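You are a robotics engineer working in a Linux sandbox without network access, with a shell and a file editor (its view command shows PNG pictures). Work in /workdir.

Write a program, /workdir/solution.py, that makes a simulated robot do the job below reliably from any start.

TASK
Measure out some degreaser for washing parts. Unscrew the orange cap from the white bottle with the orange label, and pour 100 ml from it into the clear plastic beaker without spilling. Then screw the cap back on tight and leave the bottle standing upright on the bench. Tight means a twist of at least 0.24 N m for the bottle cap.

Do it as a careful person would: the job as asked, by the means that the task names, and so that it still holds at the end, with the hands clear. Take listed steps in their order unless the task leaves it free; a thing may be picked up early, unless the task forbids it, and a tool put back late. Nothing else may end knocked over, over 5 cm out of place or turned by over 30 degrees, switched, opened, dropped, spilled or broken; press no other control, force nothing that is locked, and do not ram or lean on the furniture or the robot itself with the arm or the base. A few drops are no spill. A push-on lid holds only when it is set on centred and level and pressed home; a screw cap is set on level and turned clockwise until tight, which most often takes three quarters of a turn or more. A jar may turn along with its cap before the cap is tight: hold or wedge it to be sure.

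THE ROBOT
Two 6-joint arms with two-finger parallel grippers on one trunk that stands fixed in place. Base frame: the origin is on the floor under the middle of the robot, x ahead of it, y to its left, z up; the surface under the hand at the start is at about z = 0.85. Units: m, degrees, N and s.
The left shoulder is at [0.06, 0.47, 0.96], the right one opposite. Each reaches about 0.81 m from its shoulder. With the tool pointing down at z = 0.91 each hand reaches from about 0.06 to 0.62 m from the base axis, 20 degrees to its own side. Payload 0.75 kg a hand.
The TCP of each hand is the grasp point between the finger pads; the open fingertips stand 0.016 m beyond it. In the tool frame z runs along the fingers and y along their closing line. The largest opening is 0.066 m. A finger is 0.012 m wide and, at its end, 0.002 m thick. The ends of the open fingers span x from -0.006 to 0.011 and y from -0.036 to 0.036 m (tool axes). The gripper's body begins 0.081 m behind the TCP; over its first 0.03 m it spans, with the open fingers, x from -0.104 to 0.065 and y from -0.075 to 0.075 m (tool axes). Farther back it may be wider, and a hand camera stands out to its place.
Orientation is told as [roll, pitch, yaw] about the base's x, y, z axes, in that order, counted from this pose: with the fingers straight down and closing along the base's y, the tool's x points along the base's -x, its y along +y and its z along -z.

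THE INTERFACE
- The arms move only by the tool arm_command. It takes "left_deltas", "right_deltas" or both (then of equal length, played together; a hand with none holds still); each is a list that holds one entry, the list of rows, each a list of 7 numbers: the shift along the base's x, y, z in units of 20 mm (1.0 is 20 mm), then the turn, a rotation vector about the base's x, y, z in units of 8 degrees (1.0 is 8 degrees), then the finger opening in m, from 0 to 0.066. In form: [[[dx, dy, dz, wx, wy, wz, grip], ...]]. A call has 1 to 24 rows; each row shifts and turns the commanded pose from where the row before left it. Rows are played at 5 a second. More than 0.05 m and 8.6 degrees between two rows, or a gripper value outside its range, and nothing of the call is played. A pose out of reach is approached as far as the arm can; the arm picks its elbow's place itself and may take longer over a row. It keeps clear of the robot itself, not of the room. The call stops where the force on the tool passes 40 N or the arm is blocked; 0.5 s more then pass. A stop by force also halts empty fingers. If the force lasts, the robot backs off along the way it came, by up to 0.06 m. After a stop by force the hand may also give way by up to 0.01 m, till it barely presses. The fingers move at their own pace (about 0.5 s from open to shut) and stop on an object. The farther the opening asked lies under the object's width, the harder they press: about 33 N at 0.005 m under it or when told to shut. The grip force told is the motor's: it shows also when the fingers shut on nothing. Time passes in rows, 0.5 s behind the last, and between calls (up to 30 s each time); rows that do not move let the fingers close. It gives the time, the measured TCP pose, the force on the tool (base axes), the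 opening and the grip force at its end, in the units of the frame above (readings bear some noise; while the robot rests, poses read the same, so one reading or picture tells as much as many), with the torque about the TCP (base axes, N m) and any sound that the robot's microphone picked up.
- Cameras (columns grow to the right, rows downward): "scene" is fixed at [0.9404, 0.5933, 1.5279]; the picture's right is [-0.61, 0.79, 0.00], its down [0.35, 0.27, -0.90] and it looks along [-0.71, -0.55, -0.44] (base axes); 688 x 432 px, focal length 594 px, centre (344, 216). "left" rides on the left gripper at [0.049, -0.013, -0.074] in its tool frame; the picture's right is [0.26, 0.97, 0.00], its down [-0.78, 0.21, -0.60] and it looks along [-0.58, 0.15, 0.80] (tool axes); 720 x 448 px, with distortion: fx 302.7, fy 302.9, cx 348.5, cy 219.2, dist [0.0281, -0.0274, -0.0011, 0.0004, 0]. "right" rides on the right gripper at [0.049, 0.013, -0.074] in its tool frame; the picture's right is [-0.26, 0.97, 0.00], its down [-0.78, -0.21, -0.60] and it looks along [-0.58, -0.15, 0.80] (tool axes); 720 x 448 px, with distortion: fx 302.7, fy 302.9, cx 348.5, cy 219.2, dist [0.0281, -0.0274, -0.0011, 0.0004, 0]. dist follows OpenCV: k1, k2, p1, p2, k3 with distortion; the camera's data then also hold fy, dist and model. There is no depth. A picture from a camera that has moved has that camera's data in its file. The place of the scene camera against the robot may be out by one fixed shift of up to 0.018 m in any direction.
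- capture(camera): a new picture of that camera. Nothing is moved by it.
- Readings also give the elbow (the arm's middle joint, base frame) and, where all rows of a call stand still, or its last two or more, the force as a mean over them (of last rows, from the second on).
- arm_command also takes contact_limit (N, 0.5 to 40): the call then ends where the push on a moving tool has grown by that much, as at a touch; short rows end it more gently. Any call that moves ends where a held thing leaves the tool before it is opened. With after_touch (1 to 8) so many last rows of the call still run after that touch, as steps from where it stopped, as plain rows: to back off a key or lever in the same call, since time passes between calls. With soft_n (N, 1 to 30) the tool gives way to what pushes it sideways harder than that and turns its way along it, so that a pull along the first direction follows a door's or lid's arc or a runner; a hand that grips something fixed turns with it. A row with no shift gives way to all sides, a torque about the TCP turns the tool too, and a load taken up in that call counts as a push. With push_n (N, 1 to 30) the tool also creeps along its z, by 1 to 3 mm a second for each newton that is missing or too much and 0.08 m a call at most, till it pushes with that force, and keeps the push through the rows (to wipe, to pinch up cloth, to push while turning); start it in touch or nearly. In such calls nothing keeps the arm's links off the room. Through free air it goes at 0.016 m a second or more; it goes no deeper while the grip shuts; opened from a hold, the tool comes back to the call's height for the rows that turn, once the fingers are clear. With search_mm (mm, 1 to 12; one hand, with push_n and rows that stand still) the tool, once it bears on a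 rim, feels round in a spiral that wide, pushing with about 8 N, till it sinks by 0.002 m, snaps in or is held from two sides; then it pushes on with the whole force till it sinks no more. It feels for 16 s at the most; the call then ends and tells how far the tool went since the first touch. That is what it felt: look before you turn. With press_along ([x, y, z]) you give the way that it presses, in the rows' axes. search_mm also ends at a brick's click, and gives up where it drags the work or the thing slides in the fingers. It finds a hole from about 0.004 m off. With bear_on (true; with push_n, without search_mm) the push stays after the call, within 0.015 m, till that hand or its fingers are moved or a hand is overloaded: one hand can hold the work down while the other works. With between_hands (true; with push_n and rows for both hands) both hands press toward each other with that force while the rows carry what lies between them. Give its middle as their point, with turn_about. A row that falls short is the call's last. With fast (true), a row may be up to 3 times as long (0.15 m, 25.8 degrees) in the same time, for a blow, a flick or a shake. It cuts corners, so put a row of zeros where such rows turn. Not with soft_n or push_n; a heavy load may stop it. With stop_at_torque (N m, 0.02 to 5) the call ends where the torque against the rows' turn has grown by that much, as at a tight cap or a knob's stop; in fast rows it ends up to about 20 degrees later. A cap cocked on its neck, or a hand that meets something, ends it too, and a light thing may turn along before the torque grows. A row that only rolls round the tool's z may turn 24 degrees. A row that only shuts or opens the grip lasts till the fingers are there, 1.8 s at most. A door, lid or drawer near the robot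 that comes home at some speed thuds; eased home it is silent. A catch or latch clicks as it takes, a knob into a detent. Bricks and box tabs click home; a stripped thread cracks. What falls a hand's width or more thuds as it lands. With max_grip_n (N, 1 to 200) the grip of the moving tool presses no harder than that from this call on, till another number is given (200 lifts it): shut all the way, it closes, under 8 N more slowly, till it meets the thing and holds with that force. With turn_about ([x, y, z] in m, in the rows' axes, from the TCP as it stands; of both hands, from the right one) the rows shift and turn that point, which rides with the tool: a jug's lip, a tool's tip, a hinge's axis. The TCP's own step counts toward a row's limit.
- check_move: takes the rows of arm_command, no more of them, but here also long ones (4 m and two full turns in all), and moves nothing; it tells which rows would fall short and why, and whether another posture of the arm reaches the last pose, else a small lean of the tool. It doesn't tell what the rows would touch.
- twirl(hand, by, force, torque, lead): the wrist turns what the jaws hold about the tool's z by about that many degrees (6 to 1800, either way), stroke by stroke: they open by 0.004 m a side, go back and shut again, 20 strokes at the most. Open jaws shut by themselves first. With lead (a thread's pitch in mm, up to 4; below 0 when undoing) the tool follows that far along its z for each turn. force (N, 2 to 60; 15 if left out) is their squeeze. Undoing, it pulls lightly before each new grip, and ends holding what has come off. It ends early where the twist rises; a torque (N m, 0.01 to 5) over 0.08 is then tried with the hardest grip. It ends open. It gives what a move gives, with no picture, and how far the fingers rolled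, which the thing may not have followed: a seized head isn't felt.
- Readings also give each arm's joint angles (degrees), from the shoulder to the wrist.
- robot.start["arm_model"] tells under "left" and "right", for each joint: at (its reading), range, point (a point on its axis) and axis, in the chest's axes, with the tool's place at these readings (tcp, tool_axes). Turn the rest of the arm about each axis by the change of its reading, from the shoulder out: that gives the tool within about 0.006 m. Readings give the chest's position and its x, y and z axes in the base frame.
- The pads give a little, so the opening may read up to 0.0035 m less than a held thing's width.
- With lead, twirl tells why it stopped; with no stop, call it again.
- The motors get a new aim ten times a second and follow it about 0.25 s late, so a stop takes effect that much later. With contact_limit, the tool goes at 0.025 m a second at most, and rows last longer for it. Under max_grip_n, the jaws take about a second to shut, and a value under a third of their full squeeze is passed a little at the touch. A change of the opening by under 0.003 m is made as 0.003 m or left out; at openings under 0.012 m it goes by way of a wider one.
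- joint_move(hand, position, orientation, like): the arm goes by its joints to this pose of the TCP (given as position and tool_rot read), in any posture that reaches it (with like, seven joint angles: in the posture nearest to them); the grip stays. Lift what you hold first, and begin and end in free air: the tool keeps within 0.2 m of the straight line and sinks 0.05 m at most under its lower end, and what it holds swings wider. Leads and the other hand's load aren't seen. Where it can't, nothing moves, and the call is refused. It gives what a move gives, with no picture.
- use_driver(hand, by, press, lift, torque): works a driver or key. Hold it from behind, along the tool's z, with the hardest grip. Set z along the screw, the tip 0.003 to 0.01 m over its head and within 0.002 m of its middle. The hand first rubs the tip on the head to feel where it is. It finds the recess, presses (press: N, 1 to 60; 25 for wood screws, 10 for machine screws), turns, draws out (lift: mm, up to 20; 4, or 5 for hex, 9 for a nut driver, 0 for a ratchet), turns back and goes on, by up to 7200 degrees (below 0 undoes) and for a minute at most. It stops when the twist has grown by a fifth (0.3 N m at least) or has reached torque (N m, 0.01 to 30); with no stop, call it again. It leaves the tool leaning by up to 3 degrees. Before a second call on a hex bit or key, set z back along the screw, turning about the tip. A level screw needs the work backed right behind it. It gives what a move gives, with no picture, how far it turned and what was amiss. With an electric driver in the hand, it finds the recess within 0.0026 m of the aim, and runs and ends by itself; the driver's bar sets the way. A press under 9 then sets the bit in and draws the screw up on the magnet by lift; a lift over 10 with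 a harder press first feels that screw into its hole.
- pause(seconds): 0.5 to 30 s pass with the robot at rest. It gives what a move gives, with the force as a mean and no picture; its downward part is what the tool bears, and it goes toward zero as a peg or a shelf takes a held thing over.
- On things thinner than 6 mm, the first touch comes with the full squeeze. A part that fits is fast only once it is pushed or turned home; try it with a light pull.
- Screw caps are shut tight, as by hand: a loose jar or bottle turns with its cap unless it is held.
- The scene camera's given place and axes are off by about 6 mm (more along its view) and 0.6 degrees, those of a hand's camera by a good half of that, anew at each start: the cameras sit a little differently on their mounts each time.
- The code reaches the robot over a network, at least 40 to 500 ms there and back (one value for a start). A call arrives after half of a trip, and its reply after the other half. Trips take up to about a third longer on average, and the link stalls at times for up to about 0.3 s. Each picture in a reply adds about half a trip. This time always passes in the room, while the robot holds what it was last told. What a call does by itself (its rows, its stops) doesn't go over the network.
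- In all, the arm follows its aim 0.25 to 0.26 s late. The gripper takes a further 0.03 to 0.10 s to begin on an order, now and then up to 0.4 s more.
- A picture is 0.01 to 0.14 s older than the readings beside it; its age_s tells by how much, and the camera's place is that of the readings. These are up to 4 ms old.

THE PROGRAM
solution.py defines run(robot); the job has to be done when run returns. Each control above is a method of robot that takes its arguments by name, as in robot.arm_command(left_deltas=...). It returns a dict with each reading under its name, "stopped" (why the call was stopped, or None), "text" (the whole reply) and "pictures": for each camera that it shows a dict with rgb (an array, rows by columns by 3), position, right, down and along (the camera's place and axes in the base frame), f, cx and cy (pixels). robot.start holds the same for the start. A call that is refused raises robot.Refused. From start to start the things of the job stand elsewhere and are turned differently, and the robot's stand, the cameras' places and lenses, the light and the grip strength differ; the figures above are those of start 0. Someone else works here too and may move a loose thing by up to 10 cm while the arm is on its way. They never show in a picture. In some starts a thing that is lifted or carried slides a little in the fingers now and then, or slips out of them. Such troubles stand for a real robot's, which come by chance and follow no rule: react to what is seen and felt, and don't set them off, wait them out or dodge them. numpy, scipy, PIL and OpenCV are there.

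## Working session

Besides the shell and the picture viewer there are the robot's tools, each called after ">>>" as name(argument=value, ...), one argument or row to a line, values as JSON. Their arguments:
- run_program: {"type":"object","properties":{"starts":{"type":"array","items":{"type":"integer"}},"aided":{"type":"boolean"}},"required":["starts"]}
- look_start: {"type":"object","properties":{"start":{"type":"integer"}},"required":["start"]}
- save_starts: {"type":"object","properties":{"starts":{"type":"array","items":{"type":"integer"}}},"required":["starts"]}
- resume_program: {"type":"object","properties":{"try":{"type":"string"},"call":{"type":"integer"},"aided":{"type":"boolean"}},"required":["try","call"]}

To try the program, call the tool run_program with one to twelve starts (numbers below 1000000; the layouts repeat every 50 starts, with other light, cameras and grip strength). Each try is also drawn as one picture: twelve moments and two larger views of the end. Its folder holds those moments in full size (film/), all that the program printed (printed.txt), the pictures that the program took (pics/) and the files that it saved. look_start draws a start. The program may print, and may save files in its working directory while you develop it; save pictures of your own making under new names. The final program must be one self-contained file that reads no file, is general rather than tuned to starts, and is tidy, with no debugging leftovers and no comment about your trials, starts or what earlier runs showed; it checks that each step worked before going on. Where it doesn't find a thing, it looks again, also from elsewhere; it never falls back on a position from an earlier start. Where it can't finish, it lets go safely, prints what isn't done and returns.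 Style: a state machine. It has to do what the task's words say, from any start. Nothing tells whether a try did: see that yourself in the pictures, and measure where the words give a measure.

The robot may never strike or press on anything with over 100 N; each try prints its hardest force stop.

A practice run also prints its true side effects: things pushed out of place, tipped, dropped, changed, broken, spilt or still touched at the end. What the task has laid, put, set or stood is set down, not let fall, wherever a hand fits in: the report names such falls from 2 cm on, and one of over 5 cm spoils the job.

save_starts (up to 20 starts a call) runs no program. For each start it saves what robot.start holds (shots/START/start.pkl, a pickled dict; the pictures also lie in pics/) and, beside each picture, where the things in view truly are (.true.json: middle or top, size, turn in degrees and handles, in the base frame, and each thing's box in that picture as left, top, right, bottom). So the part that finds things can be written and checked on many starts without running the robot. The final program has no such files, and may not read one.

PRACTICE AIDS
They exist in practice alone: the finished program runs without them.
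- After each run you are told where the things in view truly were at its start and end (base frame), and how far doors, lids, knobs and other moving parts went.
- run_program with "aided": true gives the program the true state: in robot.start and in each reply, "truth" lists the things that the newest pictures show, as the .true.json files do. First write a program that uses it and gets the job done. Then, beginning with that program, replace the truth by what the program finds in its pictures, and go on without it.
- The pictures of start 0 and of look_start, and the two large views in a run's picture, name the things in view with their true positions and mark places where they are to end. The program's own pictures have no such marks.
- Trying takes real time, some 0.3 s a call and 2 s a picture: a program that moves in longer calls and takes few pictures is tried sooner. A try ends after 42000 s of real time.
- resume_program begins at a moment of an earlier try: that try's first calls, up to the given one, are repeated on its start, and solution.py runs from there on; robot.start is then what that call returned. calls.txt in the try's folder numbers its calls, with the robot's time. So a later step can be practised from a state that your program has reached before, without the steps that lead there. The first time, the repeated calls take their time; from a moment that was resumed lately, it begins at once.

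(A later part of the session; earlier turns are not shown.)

>>> run_program(
  starts=[23,24,25,26,27,28,29,8,0,1,6,14],
  aided=true,
)

```text
start 23: the program ran to its end; ended at 350 s after 222 calls; force stops 0; side effects: none; picture: runs/044_start23/film.png
truly, at the start (base frame, m): degreaser bottle middle [0.416, 0.073, 0.944], turned 164.0 degrees; wash beaker middle [0.435, -0.185, 0.895], turned -129.0 degrees; bottle cap middle [0.416, 0.073, 1.033], turned 164.0 degrees; yellow harness brake connector middle [0.549, 0.189, 0.865], turned -60.0 degrees; blue-ringed harness throttle connector middle [0.559, 0.203, 0.868], turned -80.0 degrees; green harness display connector middle [0.57, 0.201, 0.876], turned -59.0 degrees; yellow-ringed harness brake connector middle [0.557, 0.228, 0.864], turned -121.0 degrees; wiring harness middle [0.545, 0.239, 0.857], turned 163.0 degrees; lock ring middle [0.55, -0.33, 0.9], turned -90.0 degrees; harness branch middle [0.579, 0.249, 0.869]; harness branch middle [0.582, 0.244, 0.865]
truly, at the end (base frame, m): degreaser bottle middle [0.391, 0.123, 0.944], turned 174.0 degrees; wash beaker middle [0.435, -0.185, 0.895], turned -129.0 degrees; bottle cap middle [0.391, 0.123, 1.034], turned -175.0 degrees; yellow harness brake connector middle [0.549, 0.189, 0.865], turned -60.0 degrees; green harness display connector middle [0.57, 0.201, 0.876], turned -59.0 degrees; test lead plug middle [0.541, 0.566, 0.855], turned 96.0 degrees; yellow-ringed harness brake connector middle [0.557, 0.228, 0.864], turned -121.0 degrees; right brake handle middle [0.613, 0.106, 0.862], turned to -0.0 degrees (shut 0.0, open 22.0); wiring harness middle [0.545, 0.239, 0.857], turned 163.0 degrees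; harness main connector middle [0.594, 0.188, 0.856], turned 56.0 degrees; harness branch middle [0.579, 0.249, 0.869]; left brake handle middle [0.633, -0.012, 0.862], turned to -0.0 degrees (shut 0.0, open 22.0); harness cable middle [0.59, 0.219, 0.859]; harness branch middle [0.582, 0.244, 0.865]; harness branch middle [0.583, 0.247, 0.858]; brake lever lead middle [0.649, 0.058, 0.855]
truly, parts that move: left brake handle turns from 0 (shut) to 22 (open) degrees: -0 at the start, -0 to -0 on the way, -0 at the end; right brake handle turns from 0 (shut) to 22 (open) degrees: -0 at the start, -0 to -0 on the way, -0 at the end; left barrel adjuster turns from 0 (shut) to 1800 (open) degrees: 0 at the start, 0 to 0 on the way, 0 at the end
221 Done: about 98 ml poured, cap tight, bottle standing

start 24: the program ran to its end; ended at 369 s after 309 calls; force stops 0; side effects: none; picture: runs/044_start24/film.png
truly, at the start (base frame, m): degreaser bottle middle [0.415, 0.135, 0.944], turned 171.0 degrees; wash beaker middle [0.341, -0.096, 0.895], turned -27.0 degrees; bottle cap middle [0.415, 0.135, 1.033], turned 171.0 degrees; yellow harness brake connector middle [0.599, 0.189, 0.865], turned -60.0 degrees; wiring harness middle [0.595, 0.239, 0.857], turned 163.0 degrees; blue-ringed harness throttle connector middle [0.609, 0.203, 0.868], turned -80.0 degrees; yellow-ringed harness brake connector middle [0.607, 0.228, 0.864], turned -121.0 degrees; green harness display connector middle [0.62, 0.201, 0.876], turned -59.0 degrees; harness branch middle [0.629, 0.249, 0.869]
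truly, at the end (base frame, m): degreaser bottle middle [0.386, 0.145, 0.944], turned -174.0 degrees; wash beaker middle [0.341, -0.096, 0.895], turned -27.0 degrees; bottle cap middle [0.386, 0.145, 1.034], turned -126.0 degrees; right brake handle middle [0.663, 0.105, 0.862], turned to -0.0 degrees (shut 0.0, open 22.0); left brake handle middle [0.683, -0.013, 0.862], turned to -0.0 degrees (shut 0.0, open 22.0); brake lever lead middle [0.699, 0.058, 0.855]; left brake lever middle [0.702, 0.052, 0.865], turned -90.0 degrees; chainring middle [0.747, 0.39, 0.86], turned 95.0 degrees; right brake lever middle [0.725, 0.13, 0.865], turned -90.0 degrees
truly, parts that move: left brake handle turns from 0 (shut) to 22 (open) degrees: -0 at the start, -0 to -0 on the way, -0 at the end; right brake handle turns from 0 (shut) to 22 (open) degrees: -0 at the start, -0 to -0 on the way, -0 at the end; left barrel adjuster turns from 0 (shut) to 1800 (open) degrees: 0 at the start, 0 to 0 on the way, 0 at the end
263 the cap has not taken its thread
308 Done: about 99 ml poured, cap tight, bottle standing

start 25: the program ran to its end; ended at 381 s after 330 calls; force stops 0; side effects: none; picture: runs/044_start25/film.png
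truly, at the start (base frame, m): degreaser bottle middle [0.456, 0.132, 0.944], turned -92.0 degrees; wash beaker middle [0.457, -0.162, 0.895], turned 59.0 degrees; bottle cap middle [0.456, 0.132, 1.033], turned -92.0 degrees; yellow harness brake connector middle [0.649, 0.189, 0.865], turned -60.0 degrees
truly, at the end (base frame, m): degreaser bottle middle [0.397, 0.166, 0.944], turned -87.0 degrees; wash beaker middle [0.457, -0.162, 0.895], turned 59.0 degrees; bottle cap middle [0.397, 0.166, 1.034], turned 143.0 degrees; yellow harness brake connector middle [0.649, 0.189, 0.865], turned -60.0 degrees; test lead plug middle [0.641, 0.566, 0.855], turned 96.0 degrees; blue-ringed harness throttle connector middle [0.659, 0.203, 0.868], turned -80.0 degrees; green harness display connector middle [0.67, 0.201, 0.876], turned -59.0 degrees; yellow-ringed harness brake connector middle [0.657, 0.228, 0.864], turned -121.0 degrees; wiring harness middle [0.645, 0.239, 0.857], turned 163.0 degrees; harness branch middle [0.679, 0.249, 0.869]; harness main connector middle [0.694, 0.188, 0.856], turned 56.0 degrees; right brake handle middle [0.713, 0.106, 0.862], turned to -0.0 degrees (shut 0.0, open 22.0); harness branch middle [0.682, 0.244, 0.865]; harness cable middle [0.69, 0.219, 0.859]; harness branch middle [0.683, 0.247, 0.858]; harness branch middle [0.689, 0.24, 0.859]
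truly, parts that move: left brake handle turns from 0 (shut) to 22 (open) degrees: -0 at the start, -0 to -0 on the way, -0 at the end; right brake handle turns from 0 (shut) to 22 (open) degrees: -0 at the start, -0 to -0 on the way, -0 at the end
329 Done: about 99 ml poured, cap tight, bottle standing

start 26: the program ran to its end; ended at 379 s after 307 calls; force stops 0; side effects: none; picture: runs/044_start26/film.png
truly, at the start (base frame, m): degreaser bottle middle [0.442, 0.093, 0.944], turned -6.0 degrees; wash beaker middle [0.577, -0.163, 0.895], turned 133.0 degrees; bottle cap middle [0.442, 0.093, 1.033], turned -6.0 degrees
truly, at the end (base frame, m): degreaser bottle middle [0.39, 0.157, 0.944], turned 0.0 degrees; wash beaker middle [0.577, -0.163, 0.895], turned 133.0 degrees; bottle cap middle [0.39, 0.157, 1.034], turned 64.0 degrees; yellow harness brake connector middle [0.649, 0.189, 0.865], turned -60.0 degrees; test lead plug middle [0.641, 0.566, 0.855], turned 96.0 degrees; green harness display connector middle [0.67, 0.201, 0.876], turned -59.0 degrees; yellow-ringed harness brake connector middle [0.657, 0.228, 0.864], turned -121.0 degrees; wiring harness middle [0.645, 0.239, 0.857], turned 163.0 degrees; harness branch middle [0.679, 0.249, 0.869]; harness branch middle [0.682, 0.244, 0.865]; right brake handle middle [0.713, 0.106, 0.862], turned to -0.0 degrees (shut 0.0, open 22.0); harness main connector middle [0.694, 0.188, 0.856], turned 56.0 degrees; harness cable middle [0.69, 0.219, 0.859]; harness branch middle [0.683, 0.247, 0.858]; harness branch middle [0.689, 0.24, 0.859]
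truly, parts that move: right brake handle turns from 0 (shut) to 22 (open) degrees: -0 at the start, -0 to -0 on the way, -0 at the end; left brake handle turns from 0 (shut) to 22 (open) degrees: -0 at the start, -0 to -0 on the way, -0 at the end; left barrel adjuster turns from 0 (shut) to 1800 (open) degrees: 0 at the start, 0 to 0 on the way, 0 at the end
109 the beaker was moved
304 Done: about 100 ml poured, cap tight, bottle standing

start 27: the program ran to its end; ended at 482 s after 376 calls; force stops 0; side effects: none; picture: runs/044_start27/film.png
truly, at the start (base frame, m): degreaser bottle middle [0.441, 0.167, 0.944], turned -84.0 degrees; wash beaker middle [0.452, -0.043, 0.895], turned -174.0 degrees; bottle cap middle [0.441, 0.167, 1.033], turned -84.0 degrees; microfibre cloth middle [0.43, -0.512, 0.853], its own corners [[0.32, -0.417, 0.854], [0.335, -0.619, 0.853], [0.539, -0.607, 0.855], [0.526, -0.402, 0.856]], 100% lying open; nail brush middle [0.57, -0.37, 0.867], turned -5.0 degrees; yellow harness brake connector middle [0.599, 0.239, 0.865], turned -60.0 degrees; blue-ringed harness throttle connector middle [0.609, 0.253, 0.868], turned -80.0 degrees; green harness display connector middle [0.62, 0.251, 0.876], turned -59.0 degrees; yellow-ringed harness brake connector middle [0.607, 0.278, 0.864], turned -121.0 degrees; wiring harness middle [0.595, 0.289, 0.857], turned 163.0 degrees; sponge middle [0.53, -0.68, 0.866]; lock ring middle [0.6, -0.28, 0.9], turned -90.0 degrees; harness branch middle [0.629, 0.299, 0.869]; harness branch middle [0.632, 0.294, 0.865]
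truly, at the end (base frame, m): degreaser bottle middle [0.381, 0.145, 0.944], turned -80.0 degrees; wash beaker middle [0.452, -0.043, 0.895], turned -174.0 degrees; bottle cap middle [0.381, 0.145, 1.034], turned 168.0 degrees; wiring harness middle [0.595, 0.289, 0.857], turned 163.0 degrees; yellow-ringed harness brake connector middle [0.607, 0.278, 0.864], turned -121.0 degrees; harness branch middle [0.629, 0.299, 0.869]; yellow harness brake connector middle [0.599, 0.239, 0.865], turned -60.0 degrees; harness branch middle [0.632, 0.294, 0.865]; blue-ringed harness throttle connector middle [0.609, 0.253, 0.868], turned -80.0 degrees; green harness display connector middle [0.62, 0.251, 0.876], turned -59.0 degrees; harness branch middle [0.633, 0.297, 0.858]; harness branch middle [0.639, 0.29, 0.859]; harness cable middle [0.64, 0.269, 0.859]; right brake handle middle [0.663, 0.156, 0.862], turned to -0.0 degrees (shut 0.0, open 22.0); harness main connector middle [0.644, 0.238, 0.856], turned 56.0 degrees; chainring middle [0.747, 0.44, 0.86], turned 95.0 degrees
truly, parts that move: left brake handle turns from 0 (shut) to 22 (open) degrees: -0 at the start, -0 to -0 on the way, -0 at the end; right brake handle turns from 0 (shut) to 22 (open) degrees: -0 at the start, -0 to -0 on the way, -0 at the end; left barrel adjuster turns from 0 (shut) to 1800 (open) degrees: 0 at the start, 0 to 0 on the way, 0 at the end
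100 the beaker was moved
154 pour: injected
375 Done: about 99 ml poured, cap tight, bottle standing

start 28: the program ran to its end; ended at 474 s after 344 calls; force stops 0; side effects: none; picture: runs/044_start28/film.png
truly, at the start (base frame, m): degreaser bottle middle [0.495, 0.157, 0.944], turned -81.0 degrees; wash beaker middle [0.419, -0.214, 0.895], turned 112.0 degrees; microfibre cloth middle [0.48, -0.562, 0.853], its own corners [[0.37, -0.467, 0.854], [0.385, -0.669, 0.853], [0.589, -0.657, 0.855], [0.576, -0.452, 0.856]], 100% lying open; nail brush middle [0.62, -0.42, 0.867], turned -5.0 degrees; handlebar display middle [0.483, 0.9, 0.865], turned -90.0 degrees
truly, at the end (base frame, m): degreaser bottle middle [0.399, 0.171, 0.944], turned -83.0 degrees; wash beaker middle [0.419, -0.214, 0.895], turned 112.0 degrees; bottle cap middle [0.437, 0.328, 0.858], turned 107.0 degrees; yellow harness brake connector middle [0.649, 0.189, 0.865], turned -60.0 degrees; blue-ringed harness throttle connector middle [0.659, 0.203, 0.868], turned -80.0 degrees; wiring harness middle [0.645, 0.239, 0.857], turned 163.0 degrees; yellow-ringed harness brake connector middle [0.657, 0.228, 0.864], turned -121.0 degrees; green harness display connector middle [0.67, 0.201, 0.876], turned -59.0 degrees; harness branch middle [0.679, 0.249, 0.869]; harness branch middle [0.682, 0.244, 0.865]; harness cable middle [0.69, 0.219, 0.859]; harness main connector middle [0.694, 0.188, 0.856], turned 56.0 degrees; harness branch middle [0.689, 0.24, 0.859]; right brake handle middle [0.713, 0.106, 0.862], turned to -0.0 degrees (shut 0.0, open 22.0); brake lever lead middle [0.749, 0.058, 0.855]; right brake lever middle [0.775, 0.13, 0.865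], turned -90.0 degrees
truly, parts that move: right brake handle turns from 0 (shut) to 22 (open) degrees: -0 at the start, -0 to -0 on the way, -0 at the end; left brake handle turns from 0 (shut) to 22 (open) degrees: -0 at the start, -0 to -0 on the way, -0 at the end; left barrel adjuster turns from 0 (shut) to 1800 (open) degrees: 0 at the start, 0 to 0 on the way, 0 at the end
247 offer: the left hand does not see the open bottle
254 offer: the left hand does not see the open bottle
261 offer: the left hand does not see the open bottle
268 offer: the left hand does not see the open bottle
275 offer: the left hand does not see the open bottle
282 offer: the left hand does not see the open bottle
289 offer: the left hand does not see the open bottle
296 offer: the left hand does not see the open bottle
303 offer: the left hand does not see the open bottle
310 offer: the left hand does not see the open bottle
317 offer: the left hand does not see the open bottle
324 offer: the left hand does not see the open bottle
343 Not done: the cap is not screwed back on tight; the bottle was not seen standing free

start 29: the program ran to its end; ended at 178 s after 129 calls; force stops 0; side effects: degreaser is still touched; picture: runs/044_start29/film.png
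truly, at the start (base frame, m): degreaser bottle middle [0.436, 0.18, 0.944], turned 116.0 degrees; wash beaker middle [0.441, -0.032, 0.895], turned 172.0 degrees; bottle cap middle [0.436, 0.18, 1.033], turned 116.0 degrees; microfibre cloth middle [0.48, -0.512, 0.853], its own corners [[0.37, -0.417, 0.854], [0.385, -0.619, 0.853], [0.589, -0.607, 0.855], [0.576, -0.402, 0.856]], 100% lying open; nail brush middle [0.62, -0.37, 0.867], turned -5.0 degrees
truly, at the end (base frame, m): degreaser bottle middle [0.411, 0.173, 0.944], turned 116.0 degrees; wash beaker middle [0.441, -0.032, 0.895], turned 172.0 degrees; bottle cap middle [0.454, 0.42, 0.858], turned 52.0 degrees; right brake handle middle [0.713, 0.156, 0.862], turned to -0.0 degrees (shut 0.0, open 22.0); brake lever lead middle [0.749, 0.108, 0.855]; left brake handle middle [0.733, 0.038, 0.862], turned to -0.0 degrees (shut 0.0, open 22.0); left brake lever middle [0.752, 0.102, 0.865], turned -90.0 degrees; right brake lever middle [0.775, 0.18, 0.865], turned -90.0 degrees; right brake plug middle [0.768, 0.184, 0.854], turned -17.0 degrees; brake lever lead middle [0.793, 0.172, 0.855]; test lead plug middle [0.641, 0.616, 0.855], turned 96.0 degrees; wrapped motor power lead middle [0.837, 0.077, 0.86]; motor signal cable middle [0.845, 0.098, 0.858]
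truly, parts that move: right brake handle turns from 0 (shut) to 22 (open) degrees: -0 at the start, -0 to -0 on the way, -0 at the end; left brake handle turns from 0 (shut) to 22 (open) degrees: -0 at the start, -0 to -0 on the way, -0 at the end; left barrel adjuster turns from 0 (shut) to 1800 (open) degrees: 0 at the start, 0 to 0 on the way, 0 at the end
112 take_aim: the cap is not in the left hand
112 the cap has slipped from the left hand
128 Not done: the dose is not poured (about 0 ml are in the beaker); the cap is not screwed back on tight; the bottle was not seen standing free

start 8: the program ran to its end; ended at 182 s after 138 calls; force stops 0; side effects: degreaser is still touched; picture: runs/044_start8/film.png
truly, at the start (base frame, m): degreaser bottle middle [0.487, -0.032, 0.944], turned -137.0 degrees; wash beaker middle [0.399, -0.227, 0.895], turned 59.0 degrees; bottle cap middle [0.487, -0.032, 1.033], turned -137.0 degrees; test lead plug middle [0.541, 0.516, 0.855], turned 96.0 degrees; lock ring middle [0.55, -0.38, 0.9], turned -90.0 degrees
truly, at the end (base frame, m): degreaser bottle middle [0.371, 0.137, 0.944], turned -112.0 degrees; wash beaker middle [0.399, -0.227, 0.895], turned 59.0 degrees; yellow harness brake connector middle [0.549, 0.139, 0.865], turned -60.0 degrees; blue-ringed harness throttle connector middle [0.559, 0.153, 0.868], turned -80.0 degrees; yellow-ringed harness brake connector middle [0.557, 0.178, 0.864], turned -121.0 degrees; green harness display connector middle [0.57, 0.151, 0.876], turned -59.0 degrees; bottle cap middle [0.306, -0.073, 0.858], turned -62.0 degrees; harness branch middle [0.579, 0.199, 0.869]; harness branch middle [0.582, 0.194, 0.865]; harness cable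 middle [0.59, 0.168, 0.859]; harness branch middle [0.589, 0.19, 0.859]; harness main connector middle [0.594, 0.137, 0.856], turned 56.0 degrees; right brake handle middle [0.613, 0.055, 0.862], turned to -0.0 degrees (shut 0.0, open 22.0); right brake lever middle [0.675, 0.08, 0.865], turned -90.0 degrees; right brake plug middle [0.668, 0.084, 0.854], turned -17.0 degrees; right barrel adjuster middle [0.678, 0.127, 0.865], turned to 0.0 degrees (shut 0.0, open 1800.0)
truly, parts that move: left brake handle turns from 0 (shut) to 22 (open) degrees: -0 at the start, -0 to -0 on the way, -0 at the end; left barrel adjuster turns from 0 (shut) to 1800 (open) degrees: 0 at the start, 0 to 0 on the way, 0 at the end; right brake handle turns from 0 (shut) to 22 (open) degrees: -0 at the start, -0 to -0 on the way, -0 at the end; run button slides from 0 (shut) to 4 (open) mm: -0 at the start, -0 to -0 on the way, -0 at the end; right barrel adjuster turns from 0 (shut) to 1800 (open) degrees: 0 at the start, 0 to 0 on the way, 0 at the end
115 pour: the cap is not in the left hand
120 the cap has slipped from the left hand
137 Not done: the dose is not poured (about 0 ml are in the beaker); the cap is not screwed back on tight; the bottle was not seen standing free

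start 0: the program ran to its end; ended at 299 s after 209 calls; force stops 1, the hardest at 50 N; side effects: degreaser is still touched; picture: runs/044_start0/film.png
truly, at the start (base frame, m): degreaser bottle middle [0.462, -0.044, 0.944], turned 11.0 degrees; wash beaker middle [0.512, -0.183, 0.895], turned -12.0 degrees; bottle cap middle [0.462, -0.044, 1.033], turned 11.0 degrees; test lead plug middle [0.591, 0.516, 0.855], turned 96.0 degrees; lock ring middle [0.6, -0.38, 0.9], turned -90.0 degrees
truly, at the end (base frame, m): degreaser bottle middle [0.375, 0.153, 0.944], turned 49.0 degrees; wash beaker middle [0.512, -0.183, 0.895], turned -12.0 degrees; bottle cap middle [0.378, 0.331, 0.858], turned -125.0 degrees; yellow harness brake connector middle [0.599, 0.139, 0.865], turned -60.0 degrees; wiring harness middle [0.595, 0.189, 0.857], turned 163.0 degrees; blue-ringed harness throttle connector middle [0.609, 0.153, 0.868], turned -80.0 degrees; yellow-ringed harness brake connector middle [0.607, 0.178, 0.864], turned -121.0 degrees; green harness display connector middle [0.62, 0.151, 0.876], turned -59.0 degrees; harness branch middle [0.629, 0.199, 0.869]; harness branch middle [0.632, 0.194, 0.865]; harness cable middle [0.64, 0.168, 0.859]; harness main connector middle [0.644, 0.137, 0.856], turned 56.0 degrees; right brake handle middle [0.663, 0.055, 0.862], turned to -0.0 degrees (shut 0.0, open 22.0); right brake lever middle [0.725, 0.08, 0.865], turned -90.0 degrees; right brake plug middle [0.718, 0.084, 0.854], turned -17.0 degrees; right barrel adjuster middle [0.728, 0.127, 0.865], turned to 0.0 degrees (shut 0.0, open 1800.0)
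truly, parts that move: left brake handle turns from 0 (shut) to 22 (open) degrees: -0 at the start, -0 to -0 on the way, -0 at the end; right brake handle turns from 0 (shut) to 22 (open) degrees: -0 at the start, -0 to -0 on the way, -0 at the end; right barrel adjuster turns from 0 (shut) to 1800 (open) degrees: 0 at the start, 0 to 0 on the way, 0 at the end
208 Not done: the dose is not poured (about 0 ml are in the beaker); the cap is not screwed back on tight; the bottle was not seen standing free

start 1: the program ran to its end; ended at 438 s after 299 calls; force stops 0; side effects: none; picture: runs/044_start1/film.png
truly, at the start (base frame, m): degreaser bottle middle [0.439, 0.112, 0.944], turned -83.0 degrees; wash beaker middle [0.409, -0.107, 0.895], turned -31.0 degrees; bottle cap middle [0.439, 0.112, 1.033], turned -83.0 degrees; microfibre cloth middle [0.38, -0.562, 0.853], its own corners [[0.27, -0.467, 0.854], [0.285, -0.669, 0.853], [0.489, -0.657, 0.855], [0.476, -0.452, 0.856]], 100% lying open; nail brush middle [0.52, -0.42, 0.867], turned -5.0 degrees; lock ring middle [0.55, -0.33, 0.9], turned -90.0 degrees; yellow harness brake connector middle [0.549, 0.189, 0.865], turned -60.0 degrees; blue-ringed harness throttle connector middle [0.559, 0.203, 0.868], turned -80.0 degrees; green harness display connector middle [0.57, 0.201, 0.876], turned -59.0 degrees; yellow-ringed harness brake connector middle [0.557, 0.228, 0.864], turned -121.0 degrees; wiring harness middle [0.545, 0.239, 0.857], turned 163.0 degrees; sponge middle [0.48, -0.73, 0.866]; harness branch middle [0.579, 0.249, 0.869]; harness branch middle [0.582, 0.244, 0.865]; harness cable middle [0.59, 0.219, 0.859]; harness branch middle [0.583, 0.247,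 0.858]
truly, at the end (base frame, m): degreaser bottle middle [0.352, 0.157, 0.944], turned -55.0 degrees; wash beaker middle [0.409, -0.107, 0.895], turned -31.0 degrees; bottle cap middle [0.352, 0.157, 1.034], turned 12.0 degrees; yellow harness brake connector middle [0.549, 0.189, 0.865], turned -60.0 degrees; test lead plug middle [0.541, 0.566, 0.855], turned 96.0 degrees; green harness display connector middle [0.57, 0.201, 0.876], turned -59.0 degrees; yellow-ringed harness brake connector middle [0.557, 0.228, 0.864], turned -121.0 degrees; wiring harness middle [0.545, 0.239, 0.857], turned 163.0 degrees; harness branch middle [0.579, 0.249, 0.869]; harness branch middle [0.582, 0.244, 0.865]; harness branch middle [0.583, 0.247, 0.858]; right brake handle middle [0.613, 0.106, 0.862], turned to -0.0 degrees (shut 0.0, open 22.0); harness branch middle [0.589, 0.24, 0.859]; harness main connector middle [0.594, 0.188, 0.856], turned 56.0 degrees; harness cable middle [0.59, 0.219, 0.859]; chainring middle [0.697, 0.39, 0.86], turned 95.0 degrees
truly, parts that move: left brake handle turns from 0 (shut) to 22 (open) degrees: -0 at the start, -0 to -0 on the way, -0 at the end; right brake handle turns from 0 (shut) to 22 (open) degrees: -0 at the start, -0 to -0 on the way, -0 at the end
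104 carry: the bottle is not in the right hand
104 the bottle has slipped from the right hand
298 Done: about 101 ml poured, cap tight, bottle standing

start 6: the program ran to its end; ended at 482 s after 262 calls; force stops 1, the hardest at 40 N; side effects: none; picture: runs/044_start6/film.png
truly, at the start (base frame, m): degreaser bottle middle [0.463, 0.0, 0.944], turned 153.0 degrees; wash beaker middle [0.361, -0.236, 0.895], turned -129.0 degrees; bottle cap middle [0.463, 0.0, 1.033], turned 153.0 degrees; lock ring middle [0.55, -0.33, 0.9], turned -90.0 degrees; yellow harness brake connector middle [0.549, 0.189, 0.865], turned -60.0 degrees; blue-ringed harness throttle connector middle [0.559, 0.203, 0.868], turned -80.0 degrees; green harness display connector middle [0.57, 0.201, 0.876], turned -59.0 degrees; yellow-ringed harness brake connector middle [0.557, 0.228, 0.864], turned -121.0 degrees; wiring harness middle [0.545, 0.239, 0.857], turned 163.0 degrees; nail brush middle [0.52, -0.42, 0.867], turned -5.0 degrees; harness branch middle [0.579, 0.249, 0.869]; harness branch middle [0.582, 0.244, 0.865]; harness main connector middle [0.594, 0.188, 0.856], turned 56.0 degrees; right brake handle middle [0.613, 0.106, 0.862], turned to -0.0 degrees (shut 0.0, open 22.0); harness cable middle [0.59, 0.219, 0.859]; harness branch middle [0.583, 0.247, 0.858]
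truly, at the end (base frame, m): degreaser bottle middle [0.351, 0.133, 0.944], turned 177.0 degrees; wash beaker middle [0.369, -0.226, 0.895], turned -125.0 degrees; bottle cap middle [0.351, 0.133, 1.034], turned -112.0 degrees; right brake handle middle [0.613, 0.106, 0.862], turned to -0.0 degrees (shut 0.0, open 22.0); chainring middle [0.697, 0.39, 0.86], turned 95.0 degrees; left brake handle middle [0.633, -0.012, 0.862], turned to -0.0 degrees (shut 0.0, open 22.0); brake lever lead middle [0.649, 0.058, 0.855]; left brake lever middle [0.652, 0.052, 0.865], turned -90.0 degrees; right brake lever middle [0.675, 0.13, 0.865], turned -90.0 degrees; right barrel adjuster middle [0.678, 0.178, 0.865], turned to 0.0 degrees (shut 0.0, open 1800.0)
truly, parts that move: right brake handle turns from 0 (shut) to 22 (open) degrees: -0 at the start, -0 to -0 on the way, -0 at the end; left brake handle turns from 0 (shut) to 22 (open) degrees: -0 at the start, -0 to -0 on the way, -0 at the end; left barrel adjuster turns from 0 (shut) to 1800 (open) degrees: 0 at the start, 0 to 0 on the way, 0 at the end; right barrel adjuster turns from 0 (shut) to 1800 (open) degrees: 0 at the start, 0 to 0 on the way, 0 at the end
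123 pour: the right arm was stopped while pouring
261 Not done: too much was poured (about 194 ml)

start 14: the program ran to its end; ended at 463 s after 324 calls; force stops 0; side effects: none; picture: runs/044_start14/film.png
truly, at the start (base frame, m): degreaser bottle middle [0.461, 0.126, 0.944], turned -108.0 degrees; wash beaker middle [0.499, -0.142, 0.895], turned -118.0 degrees; bottle cap middle [0.461, 0.126, 1.033], turned -108.0 degrees; yellow harness brake connector middle [0.599, 0.189, 0.865], turned -60.0 degrees; blue-ringed harness throttle connector middle [0.609, 0.203, 0.868], turned -80.0 degrees; green harness display connector middle [0.62, 0.201, 0.876], turned -59.0 degrees; yellow-ringed harness brake connector middle [0.607, 0.228, 0.864], turned -121.0 degrees; wiring harness middle [0.595, 0.239, 0.857], turned 163.0 degrees; harness branch middle [0.629, 0.249, 0.869]; harness branch middle [0.632, 0.244, 0.865]; harness branch middle [0.633, 0.247, 0.858]; harness cable middle [0.64, 0.219, 0.859]
truly, at the end (base frame, m): degreaser bottle middle [0.388, 0.145, 0.944], turned -104.0 degrees; wash beaker middle [0.499, -0.142, 0.895], turned -118.0 degrees; bottle cap middle [0.388, 0.145, 1.034], turned -52.0 degrees; left brake handle middle [0.683, -0.012, 0.862], turned to -0.0 degrees (shut 0.0, open 22.0); brake lever lead middle [0.699, 0.058, 0.855]; left brake lever middle [0.702, 0.052, 0.865], turned -90.0 degrees; chainring middle [0.747, 0.39, 0.86], turned 95.0 degrees; right brake lever middle [0.725, 0.13, 0.865], turned -90.0 degrees
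truly, parts that move: left brake handle turns from 0 (shut) to 22 (open) degrees: -0 at the start, -0 to -0 on the way, -0 at the end; right brake handle turns from 0 (shut) to 22 (open) degrees: -0 at the start, -0 to -0 on the way, -0 at the end; left barrel adjuster turns from 0 (shut) to 1800 (open) degrees: 0 at the start, 0 to 0 on the way, 0 at the end
323 Done: about 100 ml poured, cap tight, bottle standing
```

```bash
cd /workdir; sed -n '/^== .* top_up/,$p' runs/044_start28/log.txt | cut -c1-330 | head -40; grep note_standing runs/044_start28/log.txt | cut -c1-300; ls runs/044_start28/pics | grep png | tail -30 | tr '\n' ' '
```

```text
== 201 t=250.7 top_up
[203 t=253.3] sight_spout False sup=[0.73 0.37 0.56] pic=59
[203 t=253.3] gauge tilt 91.3/92.3 V=81.3 sup=[0.73 0.37 0.56] cap=[-0.7  0.5  3.5] edge=0.0196 off=[1. 1. 8.] rim=[ 0.4273 -0.1823  0.9372] w=0.06
[207 t=263.5] sight_spout False sup=[0.75 0.37 0.62] pic=60
[207 t=263.5] gauge tilt 91.6/92.3 V=83.6 sup=[0.75 0.37 0.62] cap=[-0.9  0.4  3.5] edge=0.0198 off=[ 0. -0. 10.] rim=[ 0.4273 -0.1823  0.9372] w=0.06
[211 t=274.0] sight_spout False sup=[0.74 0.43 0.59] pic=61
[211 t=274.0] gauge tilt 92.2/92.9 V=91.6 sup=[0.74 0.43 0.59] cap=[-0.7  0.4  3.4] edge=0.0209 off=[-1. -0.  0.] rim=[ 0.4273 -0.1823  0.9372] w=0.06
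[215 t=284.6] sight_spout False sup=[0.24 0.4  0.99] pic=62
[215 t=284.6] gauge tilt 92.5/93.1 V=96.8 sup=[0.24 0.4  0.99] cap=[-0.8  0.4  3.3] edge=0.0202 off=[-1. -1. -1.] rim=[ 0.4273 -0.1823  0.9372] w=0.06
[219 t=295.2] sight_spout False sup=[0.15 0.42 0.99] pic=63
[219 t=295.2] gauge tilt 92.8/93.5 V=106.5 sup=[0.15 0.42 0.99] cap=[-0.9  0.5  3.3] edge=0.0202 off=[-1. -1. -3.] rim=[ 0.4273 -0.1823  0.9372] w=0.06
== 219 t=295.2 put_back
== 229 t=313.3 bring
[230 t=313.3] look_round [ 0.3884 -0.1883  0.9489] to_room=[ 0.0344 -0.0099  0.    ] bench=0.8599 edge=0.334 gap=0.054 tle=[0.431, -0.203, 1.073]/12/-119 cap=[0.426, 0.425, 1.141]/10/-145 ker=[0.419, -0.214, 0.895]/0/112
[230 t=313.3] haul right p=[ 0.43   -0.1919  1.0866] aim-p=[-1.  1.  7.] w=0.06 q=[52.3, -2.5, 0.0, 128.7, 52.3, -50.9, -39.2]
[233 t=321.9] haul right p=[0.375  0.1798 1.0706] aim-p=[-4. -0. 26.] w=0.06 q=[67.5, 40.2, 0.0, 66.9, 33.6, -22.9, -41.4]
[235 t=325.5] haul right p=[0.3742 0.1774 0.9939] aim-p=[-1. -1. 12.] w=0.0598 q=[67.5, 46.4, 0.0, 71.5, 22.7, -33.2, -28.9]
   land from right p=[0.3742 0.1774 0.9939] aim-p=[-1. -1. 12.] w=0.0598  to right p=[0.3746 0.1764 0.9602] aim-p=[-1.  0.  4.] w=0.06 q=
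[242 t=332.6] note_standing held=99.3 b=[0.3911 0.1738 0.8609] right p=[0.3746 0.1764 0.9602] aim-p=[-1.  0.  4.] w=0.06 q=[67.4, 50.4, 0.0, 71.8, 20.0, -38.2, -25.6] tle=[0.388, 0.157, 0.947]/11/-80 cap=[0.424, 0.426, 1.141]/10/-145 ker=[0.419, -0.214, 0.895]/0/112
== 242 t=332.6 bring
[243 t=332.6] look_round [ 0.3886 -0.1879  0.9489] to_room=[ 0.0344 -0.0099  0.    ] bench=0.8599 edge=0.334 gap=0.057 tle=[0.388, 0.157, 0.947]/11/-80 cap=[0.424, 0.426, 1.141]/10/-145 ker=[0.419, -0.214, 0.895]/0/112
== 243 t=332.6 offer
[247 t=337.8] SETBACK the left hand does not see the open bottle left p=[0.3881 0.1764 1.1092] aim-p=[-1. -1.  7.] w=0.0318 q=[41.8, 12.6, 0.0, 64.3, -0.1, 96.1, 165.3] right p=[0.3746 0.1766 0.9601] aim-p=[-1.  0.  4.] w=0.06 q=[67.4, 50.4, 0.0, 71.8, 19.8, -38.2, -25.5] tle=[0.388, 0.157, 0.947]/11/-80 cap=[0.385, 0.171, 1.101
PRINT offer: the left hand does not see the open bottle
== 247 t=337.8 take_stock
== 247 t=337.8 put_back
== 249 t=342.4 bring
[250 t=342.4] look_round [ 0.3886 -0.1878  0.9489] to_room=[ 0.0344 -0.0099  0.    ] bench=0.8599 edge=0.334 gap=0.057 tle=[0.388, 0.157, 0.947]/11/-80 cap=[0.427, 0.425, 1.141]/10/-144 ker=[0.419, -0.214, 0.895]/0/112
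== 250 t=342.4 offer
[254 t=346.9] SETBACK the left hand does not see the open bottle left p=[0.3879 0.1771 1.11  ] aim-p=[-0. -1.  6.] w=0.0318 q=[41.8, 12.6, 0.0, 64.2, 0.0, 96.3, 165.0] right p=[0.3748 0.1767 0.9601] aim-p=[-2.  0.  4.] w=0.06 q=[67.4, 50.5, 0.0, 71.7, 19.8, -38.3, -25.5] tle=[0.388, 0.157, 0.947]/11/-80 cap=[0.385, 0.171, 1.101]
PRINT offer: the left hand does not see the open bottle
== 254 t=346.9 take_stock
== 254 t=346.9 put_back
== 256 t=351.5 bring
[257 t=351.5] look_round [ 0.3886 -0.1879  0.9489] to_room=[ 0.0344 -0.0099  0.    ] bench=0.8599 edge=0.334 gap=0.057 tle=[0.388, 0.157, 0.947]/11/-80 cap=[0.427, 0.425, 1.141]/10/-144 ker=[0.419, -0.214, 0.895]/0/112
== 257 t=351.5 offer
[261 t=356.1] SETBACK the left hand does not see the open bottle left p=[0.387  0.1777 1.1092] aim-p=[ 1. -2.  7.] w=0.0318 q=[41.8, 12.4, 0.0, 64.7, -0.1, 96.1, 165.2] right p=[0.3749 0.1767 0.96  ] aim-p=[-2.  0.  4.] w=0.06 q=[67.4, 50.6, 0.0, 71.6, 19.8, -38.4, -25.4] tle=[0.388, 0.157, 0.947]/11/-80 cap=[0.384, 0.172, 1.1]/
PRINT offer: the left hand does not see the open bottle
== 261 t=356.1 take_stock
== 261 t=356.1 put_back
[44 t=53.3] note_standing held=87.0 b=[0.4881 0.1588 0.8609] right p=[0.4769 0.1649 0.9479] aim-p=[ 1. -1. 10.] w=0.063 q=[60.0, 59.4, 0.0, 54.3, 26.9, -28.4, -32.7] tle=[0.495, 0.156, 0.944]/0/-81 cap=[0.495, 0.156, 1.034]/0/-81 ker=[0.419, -0.214, 0.895]/0/112
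[63 t=74.7] note_standing held=88.7 b=[0.3885 0.1737 0.8609] right p=[0.3742 0.1751 0.9496] aim-p=[-1.  0. 11.] w=0.0629 q=[67.4, 51.5, 0.0, 72.1, 19.2, -39.9, -24.1] tle=[0.395, 0.166, 0.945]/4/-74 cap=[0.391, 0.161, 1.035]/4/-74 ker=[0.419, -0.214, 0.895]/0/112
[242 t=332.6] note_standing held=99.3 b=[0.3911 0.1738 0.8609] right p=[0.3746 0.1764 0.9602] aim-p=[-1.  0.  4.] w=0.06 q=[67.4, 50.4, 0.0, 71.8, 20.0, -38.2, -25.6] tle=[0.388, 0.157, 0.947]/11/-80 cap=[0.424, 0.426, 1.141]/10/-145 ker=[0.419, -0.214, 0.895]/0/112
236_left.png 241_left.png 246_left.png 250_left.png 262_scene.png 276_scene.png 280_left.png 283_scene.png 287_left.png 290_scene.png 294_left.png 297_scene.png 301_left.png 304_scene.png 308_left.png 311_scene.png 315_left.png 318_scene.png 322_left.png 325_scene.png 329_left.png 332_scene.png 336_left.png 339_scene.png 343_left.png 346_scene.png 350_left.png 353_scene.png 357_left.png 378_scene.png 
```

```bash
cd /workdir; sed -n '/^== .* carry/,/^== .* offer/p' runs/044_start6/log.txt | cut -c1-300 | head -90
```

```text
== 80 t=142.4 carry
[82 t=144.6] look_round [ 0.3496 -0.2225  0.9508] to_room=[ 0.0133 -0.0006  0.    ] bench=0.8618 edge=0.247 gap=0.108 tle=[0.348, 0.138, 0.945]/2/-180 cap=[0.426, 0.429, 1.137]/7/127 ker=[0.361, -0.236, 0.895]/0/-129
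[87 t=152.8] lift right p=[0.3466 0.1414 0.9767] aim-p=[ 0.  2. 52.] w=0.0627 q=[68.5, 37.7, 0.0, 86.2, 24.7, -31.2, -26.4]
[90 t=159.6] haul right p=[0.3386 0.1281 1.1195] aim-p=[ -3. -10.  43.] w=0.0625 q=[68.7, 23.4, 0.0, 81.2, 52.3, -15.6, -56.2]
[94 t=169.6] haul right p=[ 0.3515 -0.2365  1.1145] aim-p=[-0.  4.  7.] w=0.0625 q=[65.4, -17.8, 0.0, 137.4, 72.8, -61.7, -56.3]
INJECT after carry
== 94 t=169.6 take_aim
[103 t=185.1] sight_spout True sup=[0.94 0.86 0.88] pic=20
[107 t=191.7] sight_spout True sup=[0.94 0.87 0.94] pic=21
[111 t=199.0] take_aim way=9 rim=[ 0.3604 -0.1993  0.9478] dry=[-0.65 -0.59 -0.59 -0.66 -0.69 -0.65 -0.67 -0.66 -0.65 -0.66 -0.64 -0.6  -0.32 -0.61] tle=[0.375, -0.321, 1.005]/52/146 cap=[0.27, -0.114, 0.987]/40/-123 ker=[0.361, -0.236, 0.895]/0/-129
== 111 t=199.0 pour
[112 t=199.0] sight_spout False sup=[0.96 0.87] pic=23
[112 t=199.0] gauge tilt 58.0/57.8 V=0.0 sup=[0.96 0.87] cap=[0.3 0.8 1.8] edge=0.0006 off=[1. 2. 1.] rim=[ 0.3604 -0.1993  0.9478] w=0.0625
[114 t=202.5] gauge tilt 61.8/60.5 V=0.0 sup=[0.99 0.79 0.93] cap=[0.3 0.6 1.7] edge=0.0005 off=[1. 2. 4.] rim=[ 0.3617 -0.1983  0.9471] w=0.0625
[116 t=205.3] gauge tilt 65.0/64.0 V=0.0 sup=[0.99 0.75 0.78] cap=[0.1 0.5 1.9] edge=0.0012 off=[ 1. -3.  2.] rim=[ 0.3612 -0.1972  0.9446] w=0.0625
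[118 t=208.2] gauge tilt 67.9/66.9 V=0.0 sup=[0.99 0.77 0.84] cap=[-0.   0.5  1.8] edge=0.0008 off=[-1. -0.  1.] rim=[ 0.3617 -0.1979  0.9427] w=0.0625
[120 t=210.7] gauge tilt 70.4/67.8 V=0.0 sup=[0.98 0.75 0.66] cap=[0.1 0.5 1.8] edge=0.0009 off=[-2.  3.  8.] rim=[ 0.3628 -0.1992  0.941 ] w=0.0625
[122 t=213.4] gauge tilt 72.6/68.0 V=0.0 sup=[0.97 0.76 0.66] cap=[-0.   0.5  1.9] edge=0.0027 off=[-2.  4. 10.] rim=[ 0.364  -0.1992  0.9408] w=0.0623
  [123] !! arm_command ['stops so far: 1, the hardest at 40 N', 'stopped in row 2 (right hand): the force on the tool passed its limit at 40 N (the readings are from after the stop); the commanded pose is now the measured one']
[123 t=216.5] SETBACK the right arm was stopped while pouring left p=[ 0.2601 -0.1132  1.0016] aim-p=[-3. -0.  9.] w=0.0324 q=[76.0, 29.0, 0.0, 68.9, -21.6, 45.8, -68.2] right p=[ 0.3808 -0.303   0.9755] aim-p=[0. 0. 0.] w=0.0623 q=[47.1, 8.7, 0.0, 156.1, 37.8, -82.9, -75.5] tle=[0.381, -0.333, 0.96
PRINT pour: the right arm was stopped while pouring
== 123 t=216.5 take_stock
== 129 t=227.4 put_back
== 131 t=233.9 bring
[132 t=233.9] look_round [ 0.3555 -0.2215  0.9508] to_room=[ 0.0133 -0.0006  0.    ] bench=0.8618 edge=0.247 gap=0.108 tle=[0.363, -0.216, 1.068]/7/132 cap=[0.427, 0.428, 1.137]/7/126 ker=[0.366, -0.235, 0.895]/0/-127
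[132 t=233.9] haul right p=[ 0.3661 -0.2107  1.0927] aim-p=[-0.  1.  3.] w=0.0625 q=[64.9, -9.2, 0.0, 134.6, 69.1, -63.6, -49.1]
[135 t=246.5] haul right p=[0.3504 0.1429 1.0555] aim-p=[-1. -8. 39.] w=0.0624 q=[68.3, 31.5, 0.0, 82.3, 31.5, -24.4, -34.8]
[137 t=251.6] haul right p=[0.3478 0.138  0.9775] aim-p=[-0. -0. 10.] w=0.0624 q=[68.4, 38.3, 0.0, 87.3, 22.4, -35.7, -23.8]
   land from right p=[0.3478 0.138  0.9775] aim-p=[-0. -0. 10.] w=0.0624  to right p=[0.3474 0.1393 0.9666] aim-p=[ 0. -1. -3.] w=0.0624 
[141 t=257.4] note_standing held=117.8 b=[0.3564 0.1312 0.8488] right p=[0.3474 0.1393 0.9666] aim-p=[ 0. -1. -3.] w=0.0624 q=[68.4, 40.1, 0.0, 87.3, 20.6, -38.3, -22.1] tle=[0.349, 0.135, 0.945]/2/-180 cap=[0.425, 0.43, 1.139]/7/126 ker=[0.366, -0.235, 0.895]/0/-127
== 141 t=257.4 bring
[142 t=257.4] look_round [ 0.3551 -0.2212  0.9508] to_room=[ 0.0133 -0.0006  0.    ] bench=0.8618 edge=0.247 gap=0.110 tle=[0.349, 0.135, 0.945]/2/-180 cap=[0.425, 0.43, 1.139]/7/126 ker=[0.366, -0.235, 0.895]/0/-127
== 142 t=257.4 carry
[144 t=262.5] look_round [ 0.3551 -0.2212  0.9508] to_room=[ 0.0133 -0.0006  0.    ] bench=0.8618 edge=0.247 gap=0.110 tle=[0.349, 0.135, 0.945]/2/-180 cap=[0.425, 0.43, 1.139]/7/126 ker=[0.366, -0.235, 0.895]/0/-127
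[149 t=270.7] lift right p=[0.3474 0.1391 0.9791] aim-p=[ 0. -1. 45.] w=0.0624 q=[68.4, 37.0, 0.0, 86.7, 25.0, -30.8, -27.1]
[151 t=276.1] haul right p=[0.3423 0.1274 1.1261] aim-p=[ -6. -13.  35.] w=0.0624 q=[68.5, 23.2, 0.0, 80.4, 54.3, -15.4, -58.5]
[155 t=285.9] haul right p=[ 0.3585 -0.2347  1.1169] aim-p=[-0.  1. -2.] w=0.0624 q=[60.8, -20.3, 0.0, 139.1, 65.9, -53.1, -53.3]
== 155 t=285.9 take_aim
[165 t=303.5] sight_spout True sup=[0.97 0.86 0.88] pic=33
[168 t=309.1] sight_spout True sup=[0.97 0.76 0.88] pic=34
[172 t=316.5] take_aim way=14 rim=[ 0.369  -0.2223  0.9315] dry=[-0.66 -0.62 -0.63 -0.67 -0.69 -0.68 -0.68 -0.68 -0.65 -0.66 -0.65 -0.61 -0.22 -0.59] tle=[0.388, -0.318, 1.005]/52/152 cap=[0.274, -0.112, 0.986]/40/-123 ker=[0.366, -0.235, 0.895]/0/-127
== 172 t=316.5 pour
[173 t=316.5] sight_spout False sup=[0.96 0.87] pic=36
[173 t=316.5] gauge tilt 58.0/58.2 V=0.0 sup=[0.96 0.87] cap=[0.1 1.  2.2] edge=0.0010 off=[0. 1. 1.] rim=[ 0.369  -0.2223  0.9315] w=0.0624
[175 t=320.1] gauge tilt 61.8/61.4 V=0.0 sup=[0.98 0.7  0.76] cap=[0.5 0.5 2.1] edge=0.0007 off=[-0.  2.  3.] rim=[ 0.3705 -0.2227  0.9321] w=0.0624
[177 t=322.8] gauge tilt 65.0/64.7 V=0.0 sup=[0.99 0.8  0.78] cap=[0.4 0.4 2.1] edge=0.0009 off=[ 1. -2.  0.] rim=[ 0.37   -0.2227  0.9318] w=0.0624
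[179 t=325.6] gauge tilt 67.9/67.3 V=0.0 sup=[0.96 0.84 0.81] cap=[0.5 0.4 2.1] edge=0.0011 off=[ 1. -0.  1.] rim=[ 0.3699 -0.2229  0.9308] w=0.0624
[181 t=328.4] gauge tilt 70.4/68.6 V=0.0 sup=[0.97 0.83 1.  ] cap=[0.4 0.4 2.1] edge=0.0006 off=[-0.  0.  9.] rim=[ 0.3713 -0.2233  0.9301] w=0.0623
[183 t=331.3] gauge tilt 72.6/68.7 V=0.0 sup=[0.98 0.84 0.97] cap=[0.3 0.6 1.8] edge=0.0015 off=[-2.  0. 12.] rim=[ 0.3725 -0.2223  0.9302] w=0.0621
[185 t=334.1] gauge tilt 74.5/74.1 V=0.0 sup=[0.89 0.93 0.81] cap=[0.3 0.6 1.8] edge=0.0050 off=[ -1.  -5. -20.] rim=[ 0.3716 -0.2173  0.9305] w=0.0624
[187 t=336.9] gauge tilt 76.2/77.0 V=193.5 sup=[0.97 0.91 0.84] cap=[0.2 0.4 2. ] edge=0.0082 off=[ -1.  -5. -12.] rim=[ 0.3711 -0.2148  0.9293] w=0.0624
== 188 t=339.6 top_up
[190 t=342.7] gauge tilt 71.2/72.3 V=194.4 sup=[0.95 0.84 0.81] cap=[0.3 0.4 2. ] edge=0.0083 off=[ -0.  -6. -16.] rim=[ 0.3718 -0.2146  0.9299] w=0.0624
== 190 t=342.7 put_back
== 198 t=361.8 bring
[199 t=361.8] look_round [ 0.3576 -0.2131  0.9508] to_room=[ 0.0133 -0.0006  0.    ] bench=0.8618 edge=0.247 gap=0.110 tle=[0.372, -0.229, 1.083]/7/138 cap=[0.427, 0.428, 1.137]/7/126 ker=[0.369, -0.226, 0.895]/0/-125
[199 t=361.8] haul right p=[ 0.3754 -0.2243  1.1074] aim-p=[-1. -1.  2.] w=0.0623 q=[58.5, -15.4, 0.0, 137.5, 61.2, -53.3, -47.1]
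[203 t=375.1] haul right p=[0.3476 0.1428 1.0852] aim-p=[ 1. -9. 32.] w=0.0623 q=[68.5, 29.1, 0.0, 80.4, 36.9, -21.2, -40.2]
[205 t=379.8] haul right p=[0.3485 0.1382 1.008 ] aim-p=[ 2. -3. 12.] w=0.0623 q=[68.4, 35.2, 0.0, 86.4, 24.8, -32.3, -27.0]
   land from right p=[0.3485 0.1382 1.008 ] aim-p=[ 2. -3. 12.] w=0.0623  to right p=[0.3492 0.1372 0.9666] aim-p=[ 2. -2. -1.] w=0.0623 
[214 t=392.9] note_standing held=117.8 b=[0.3583 0.1289 0.8488] right p=[0.3492 0.1372 0.9666] aim-p=[ 2. -2. -1.] w=0.0623 q=[68.4, 40.0, 0.0, 87.5, 21.2, -38.5, -22.7] tle=[0.35, 0.133, 0.945]/2/-180 cap=[0.425, 0.429, 1.139]/7/126 ker=[0.369, -0.226, 0.895]/0/-125
== 214 t=392.9 bring
[215 t=392.9] look_round [ 0.3576 -0.2131  0.9508] to_room=[ 0.0133 -0.0006  0.    ] bench=0.8618 edge=0.247 gap=0.111 tle=[0.35, 0.133, 0.945]/2/-180 cap=[0.425, 0.429, 1.139]/7/126 ker=[0.369, -0.226, 0.895]/0/-125
== 215 t=392.9 offer
```

```bash
cd /workdir; for s in 29 0; do sed -n '/^== .* give_up/,$p' runs/044_start$s/log.txt | cut -c1-330; tail -22 runs/044_start$s/calls.txt | tr '\n' ';'; echo; done
```

```text
== 112 t=151.4 give_up
== 112 t=151.4 put_back
[114 t=156.5] haul right p=[ 0.4426 -0.0501  1.1066] aim-p=[ 1. -2. 15.] w=0.0637 q=[60.0, 13.5, 0.0, 103.0, 58.9, -45.1, -49.5]
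[115 t=160.0] haul right p=[0.4148 0.1509 1.0732] aim-p=[ 1.  1. 18.] w=0.0637 q=[67.9, 41.3, 0.0, 63.5, 62.5, -32.2, -62.5]
[116 t=162.9] haul right p=[0.4121 0.1553 0.9987] aim-p=[ 4.  0. 12.] w=0.0637 q=[67.9, 47.7, 0.0, 67.1, 48.7, -37.6, -46.1]
   land from right p=[0.4121 0.1553 0.9987] aim-p=[ 4.  0. 12.] w=0.0637  to right p=[0.4131 0.1545 0.947 ] aim-p=[3. 1. 4.] w=0.0637 q=[
[126 t=174.2] note_standing held=91.3 b=[0.4194 0.154  0.8557] right p=[0.4131 0.1545 0.947 ] aim-p=[3. 1. 4.] w=0.0637 q=[67.8, 53.5, 0.0, 67.2, 42.7, -42.5, -38.6] tle=[0.409, 0.17, 0.945]/2/115 cap=[0.454, 0.42, 0.858]/0/52 ker=[0.441, -0.032, 0.895]/0/172
PRINT Not done: the dose is not poured (about 0 ml are in the beaker); the cap is not screwed back on tight; the bottle was not seen standing free
108 146.9 s arm_command;109 147.1 s capture;110 150.2 s joint_move;111 151.4 s pause;112 151.7 s capture;113 153.3 s arm_command;114 156.5 s joint_move;115 160.0 s arm_command;116 162.9 s arm_command;117 164.1 s arm_command;118 165.2 s arm_command;119 166.3 s arm_command;120 167.4 s arm_command;121 168.6 s arm_command;122 169.7 s arm_command;123 170.8 s arm_command;124 171.9 s arm_command;125 173.1 s arm_command;126 174.2 s arm_command;127 175.5 s arm_command;128 177.2 s arm_command;129 177.4 s capture;
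== 168 t=231.6 give_up
== 168 t=231.6 put_back
[177 t=248.2] haul right p=[ 0.4968 -0.1717  1.0877] aim-p=[-0.  2. 14.] w=0.0617 q=[53.9, 16.3, 0.0, 102.0, 76.2, -65.7, -59.7]
[179 t=254.8] haul right p=[0.3502 0.1683 1.0693] aim-p=[-1.  2. 21.] w=0.0617 q=[68.9, 36.1, 0.0, 75.0, 27.7, -26.6, -25.6]
[181 t=259.1] haul right p=[0.3499 0.1691 0.9921] aim-p=[ 1. -1. 12.] w=0.0617 q=[68.9, 43.6, 0.0, 78.0, 19.6, -37.1, -17.0]
   land from right p=[0.3499 0.1691 0.9921] aim-p=[ 1. -1. 12.] w=0.0617  to right p=[0.3491 0.1672 0.9467] aim-p=[2. 1. 4.] w=0.0617 q=[
[190 t=270.3] note_standing held=83.8 b=[0.3537 0.1725 0.8629] right p=[0.3491 0.1672 0.9467] aim-p=[2. 1. 4.] w=0.0617 q=[68.8, 48.8, 0.0, 78.6, 16.7, -43.4, -14.0] tle=[0.375, 0.152, 0.945]/1/48 cap=[0.426, 0.428, 1.141]/10/-11 ker=[0.512, -0.183, 0.895]/0/-12
   land from left p=[0.3728 0.33   0.9089] aim-p=[ 1. -1. -0.] w=0.0317 q to left p=[0.3754 0.3289 0.8671] aim-p=[ -2.   1. -12.] w=0.031
  [205] !! arm_command ['stops so far: 1, the hardest at 50 N', 'stopped in row 1 (left hand): the force on the tool passed its limit at 50 N (the readings are from after the stop); the commanded pose is now the measured one']
PRINT Not done: the dose is not poured (about 0 ml are in the beaker); the cap is not screwed back on tight; the bottle was not seen standing free
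188 267.8 s arm_command;189 269.0 s arm_command;190 270.3 s arm_command;191 272.2 s arm_command;192 274.5 s joint_move;193 277.1 s arm_command;194 278.1 s arm_command;195 279.4 s arm_command;196 280.6 s arm_command;197 281.8 s arm_command;198 283.0 s arm_command;199 284.2 s arm_command;200 285.5 s arm_command;201 286.7 s arm_command;202 288.0 s arm_command;203 289.3 s arm_command;204 290.8 s arm_command;205 291.8 s arm_command;206 293.7 s arm_command;207 295.7 s arm_command;208 298.0 s joint_move;209 298.3 s capture;
```

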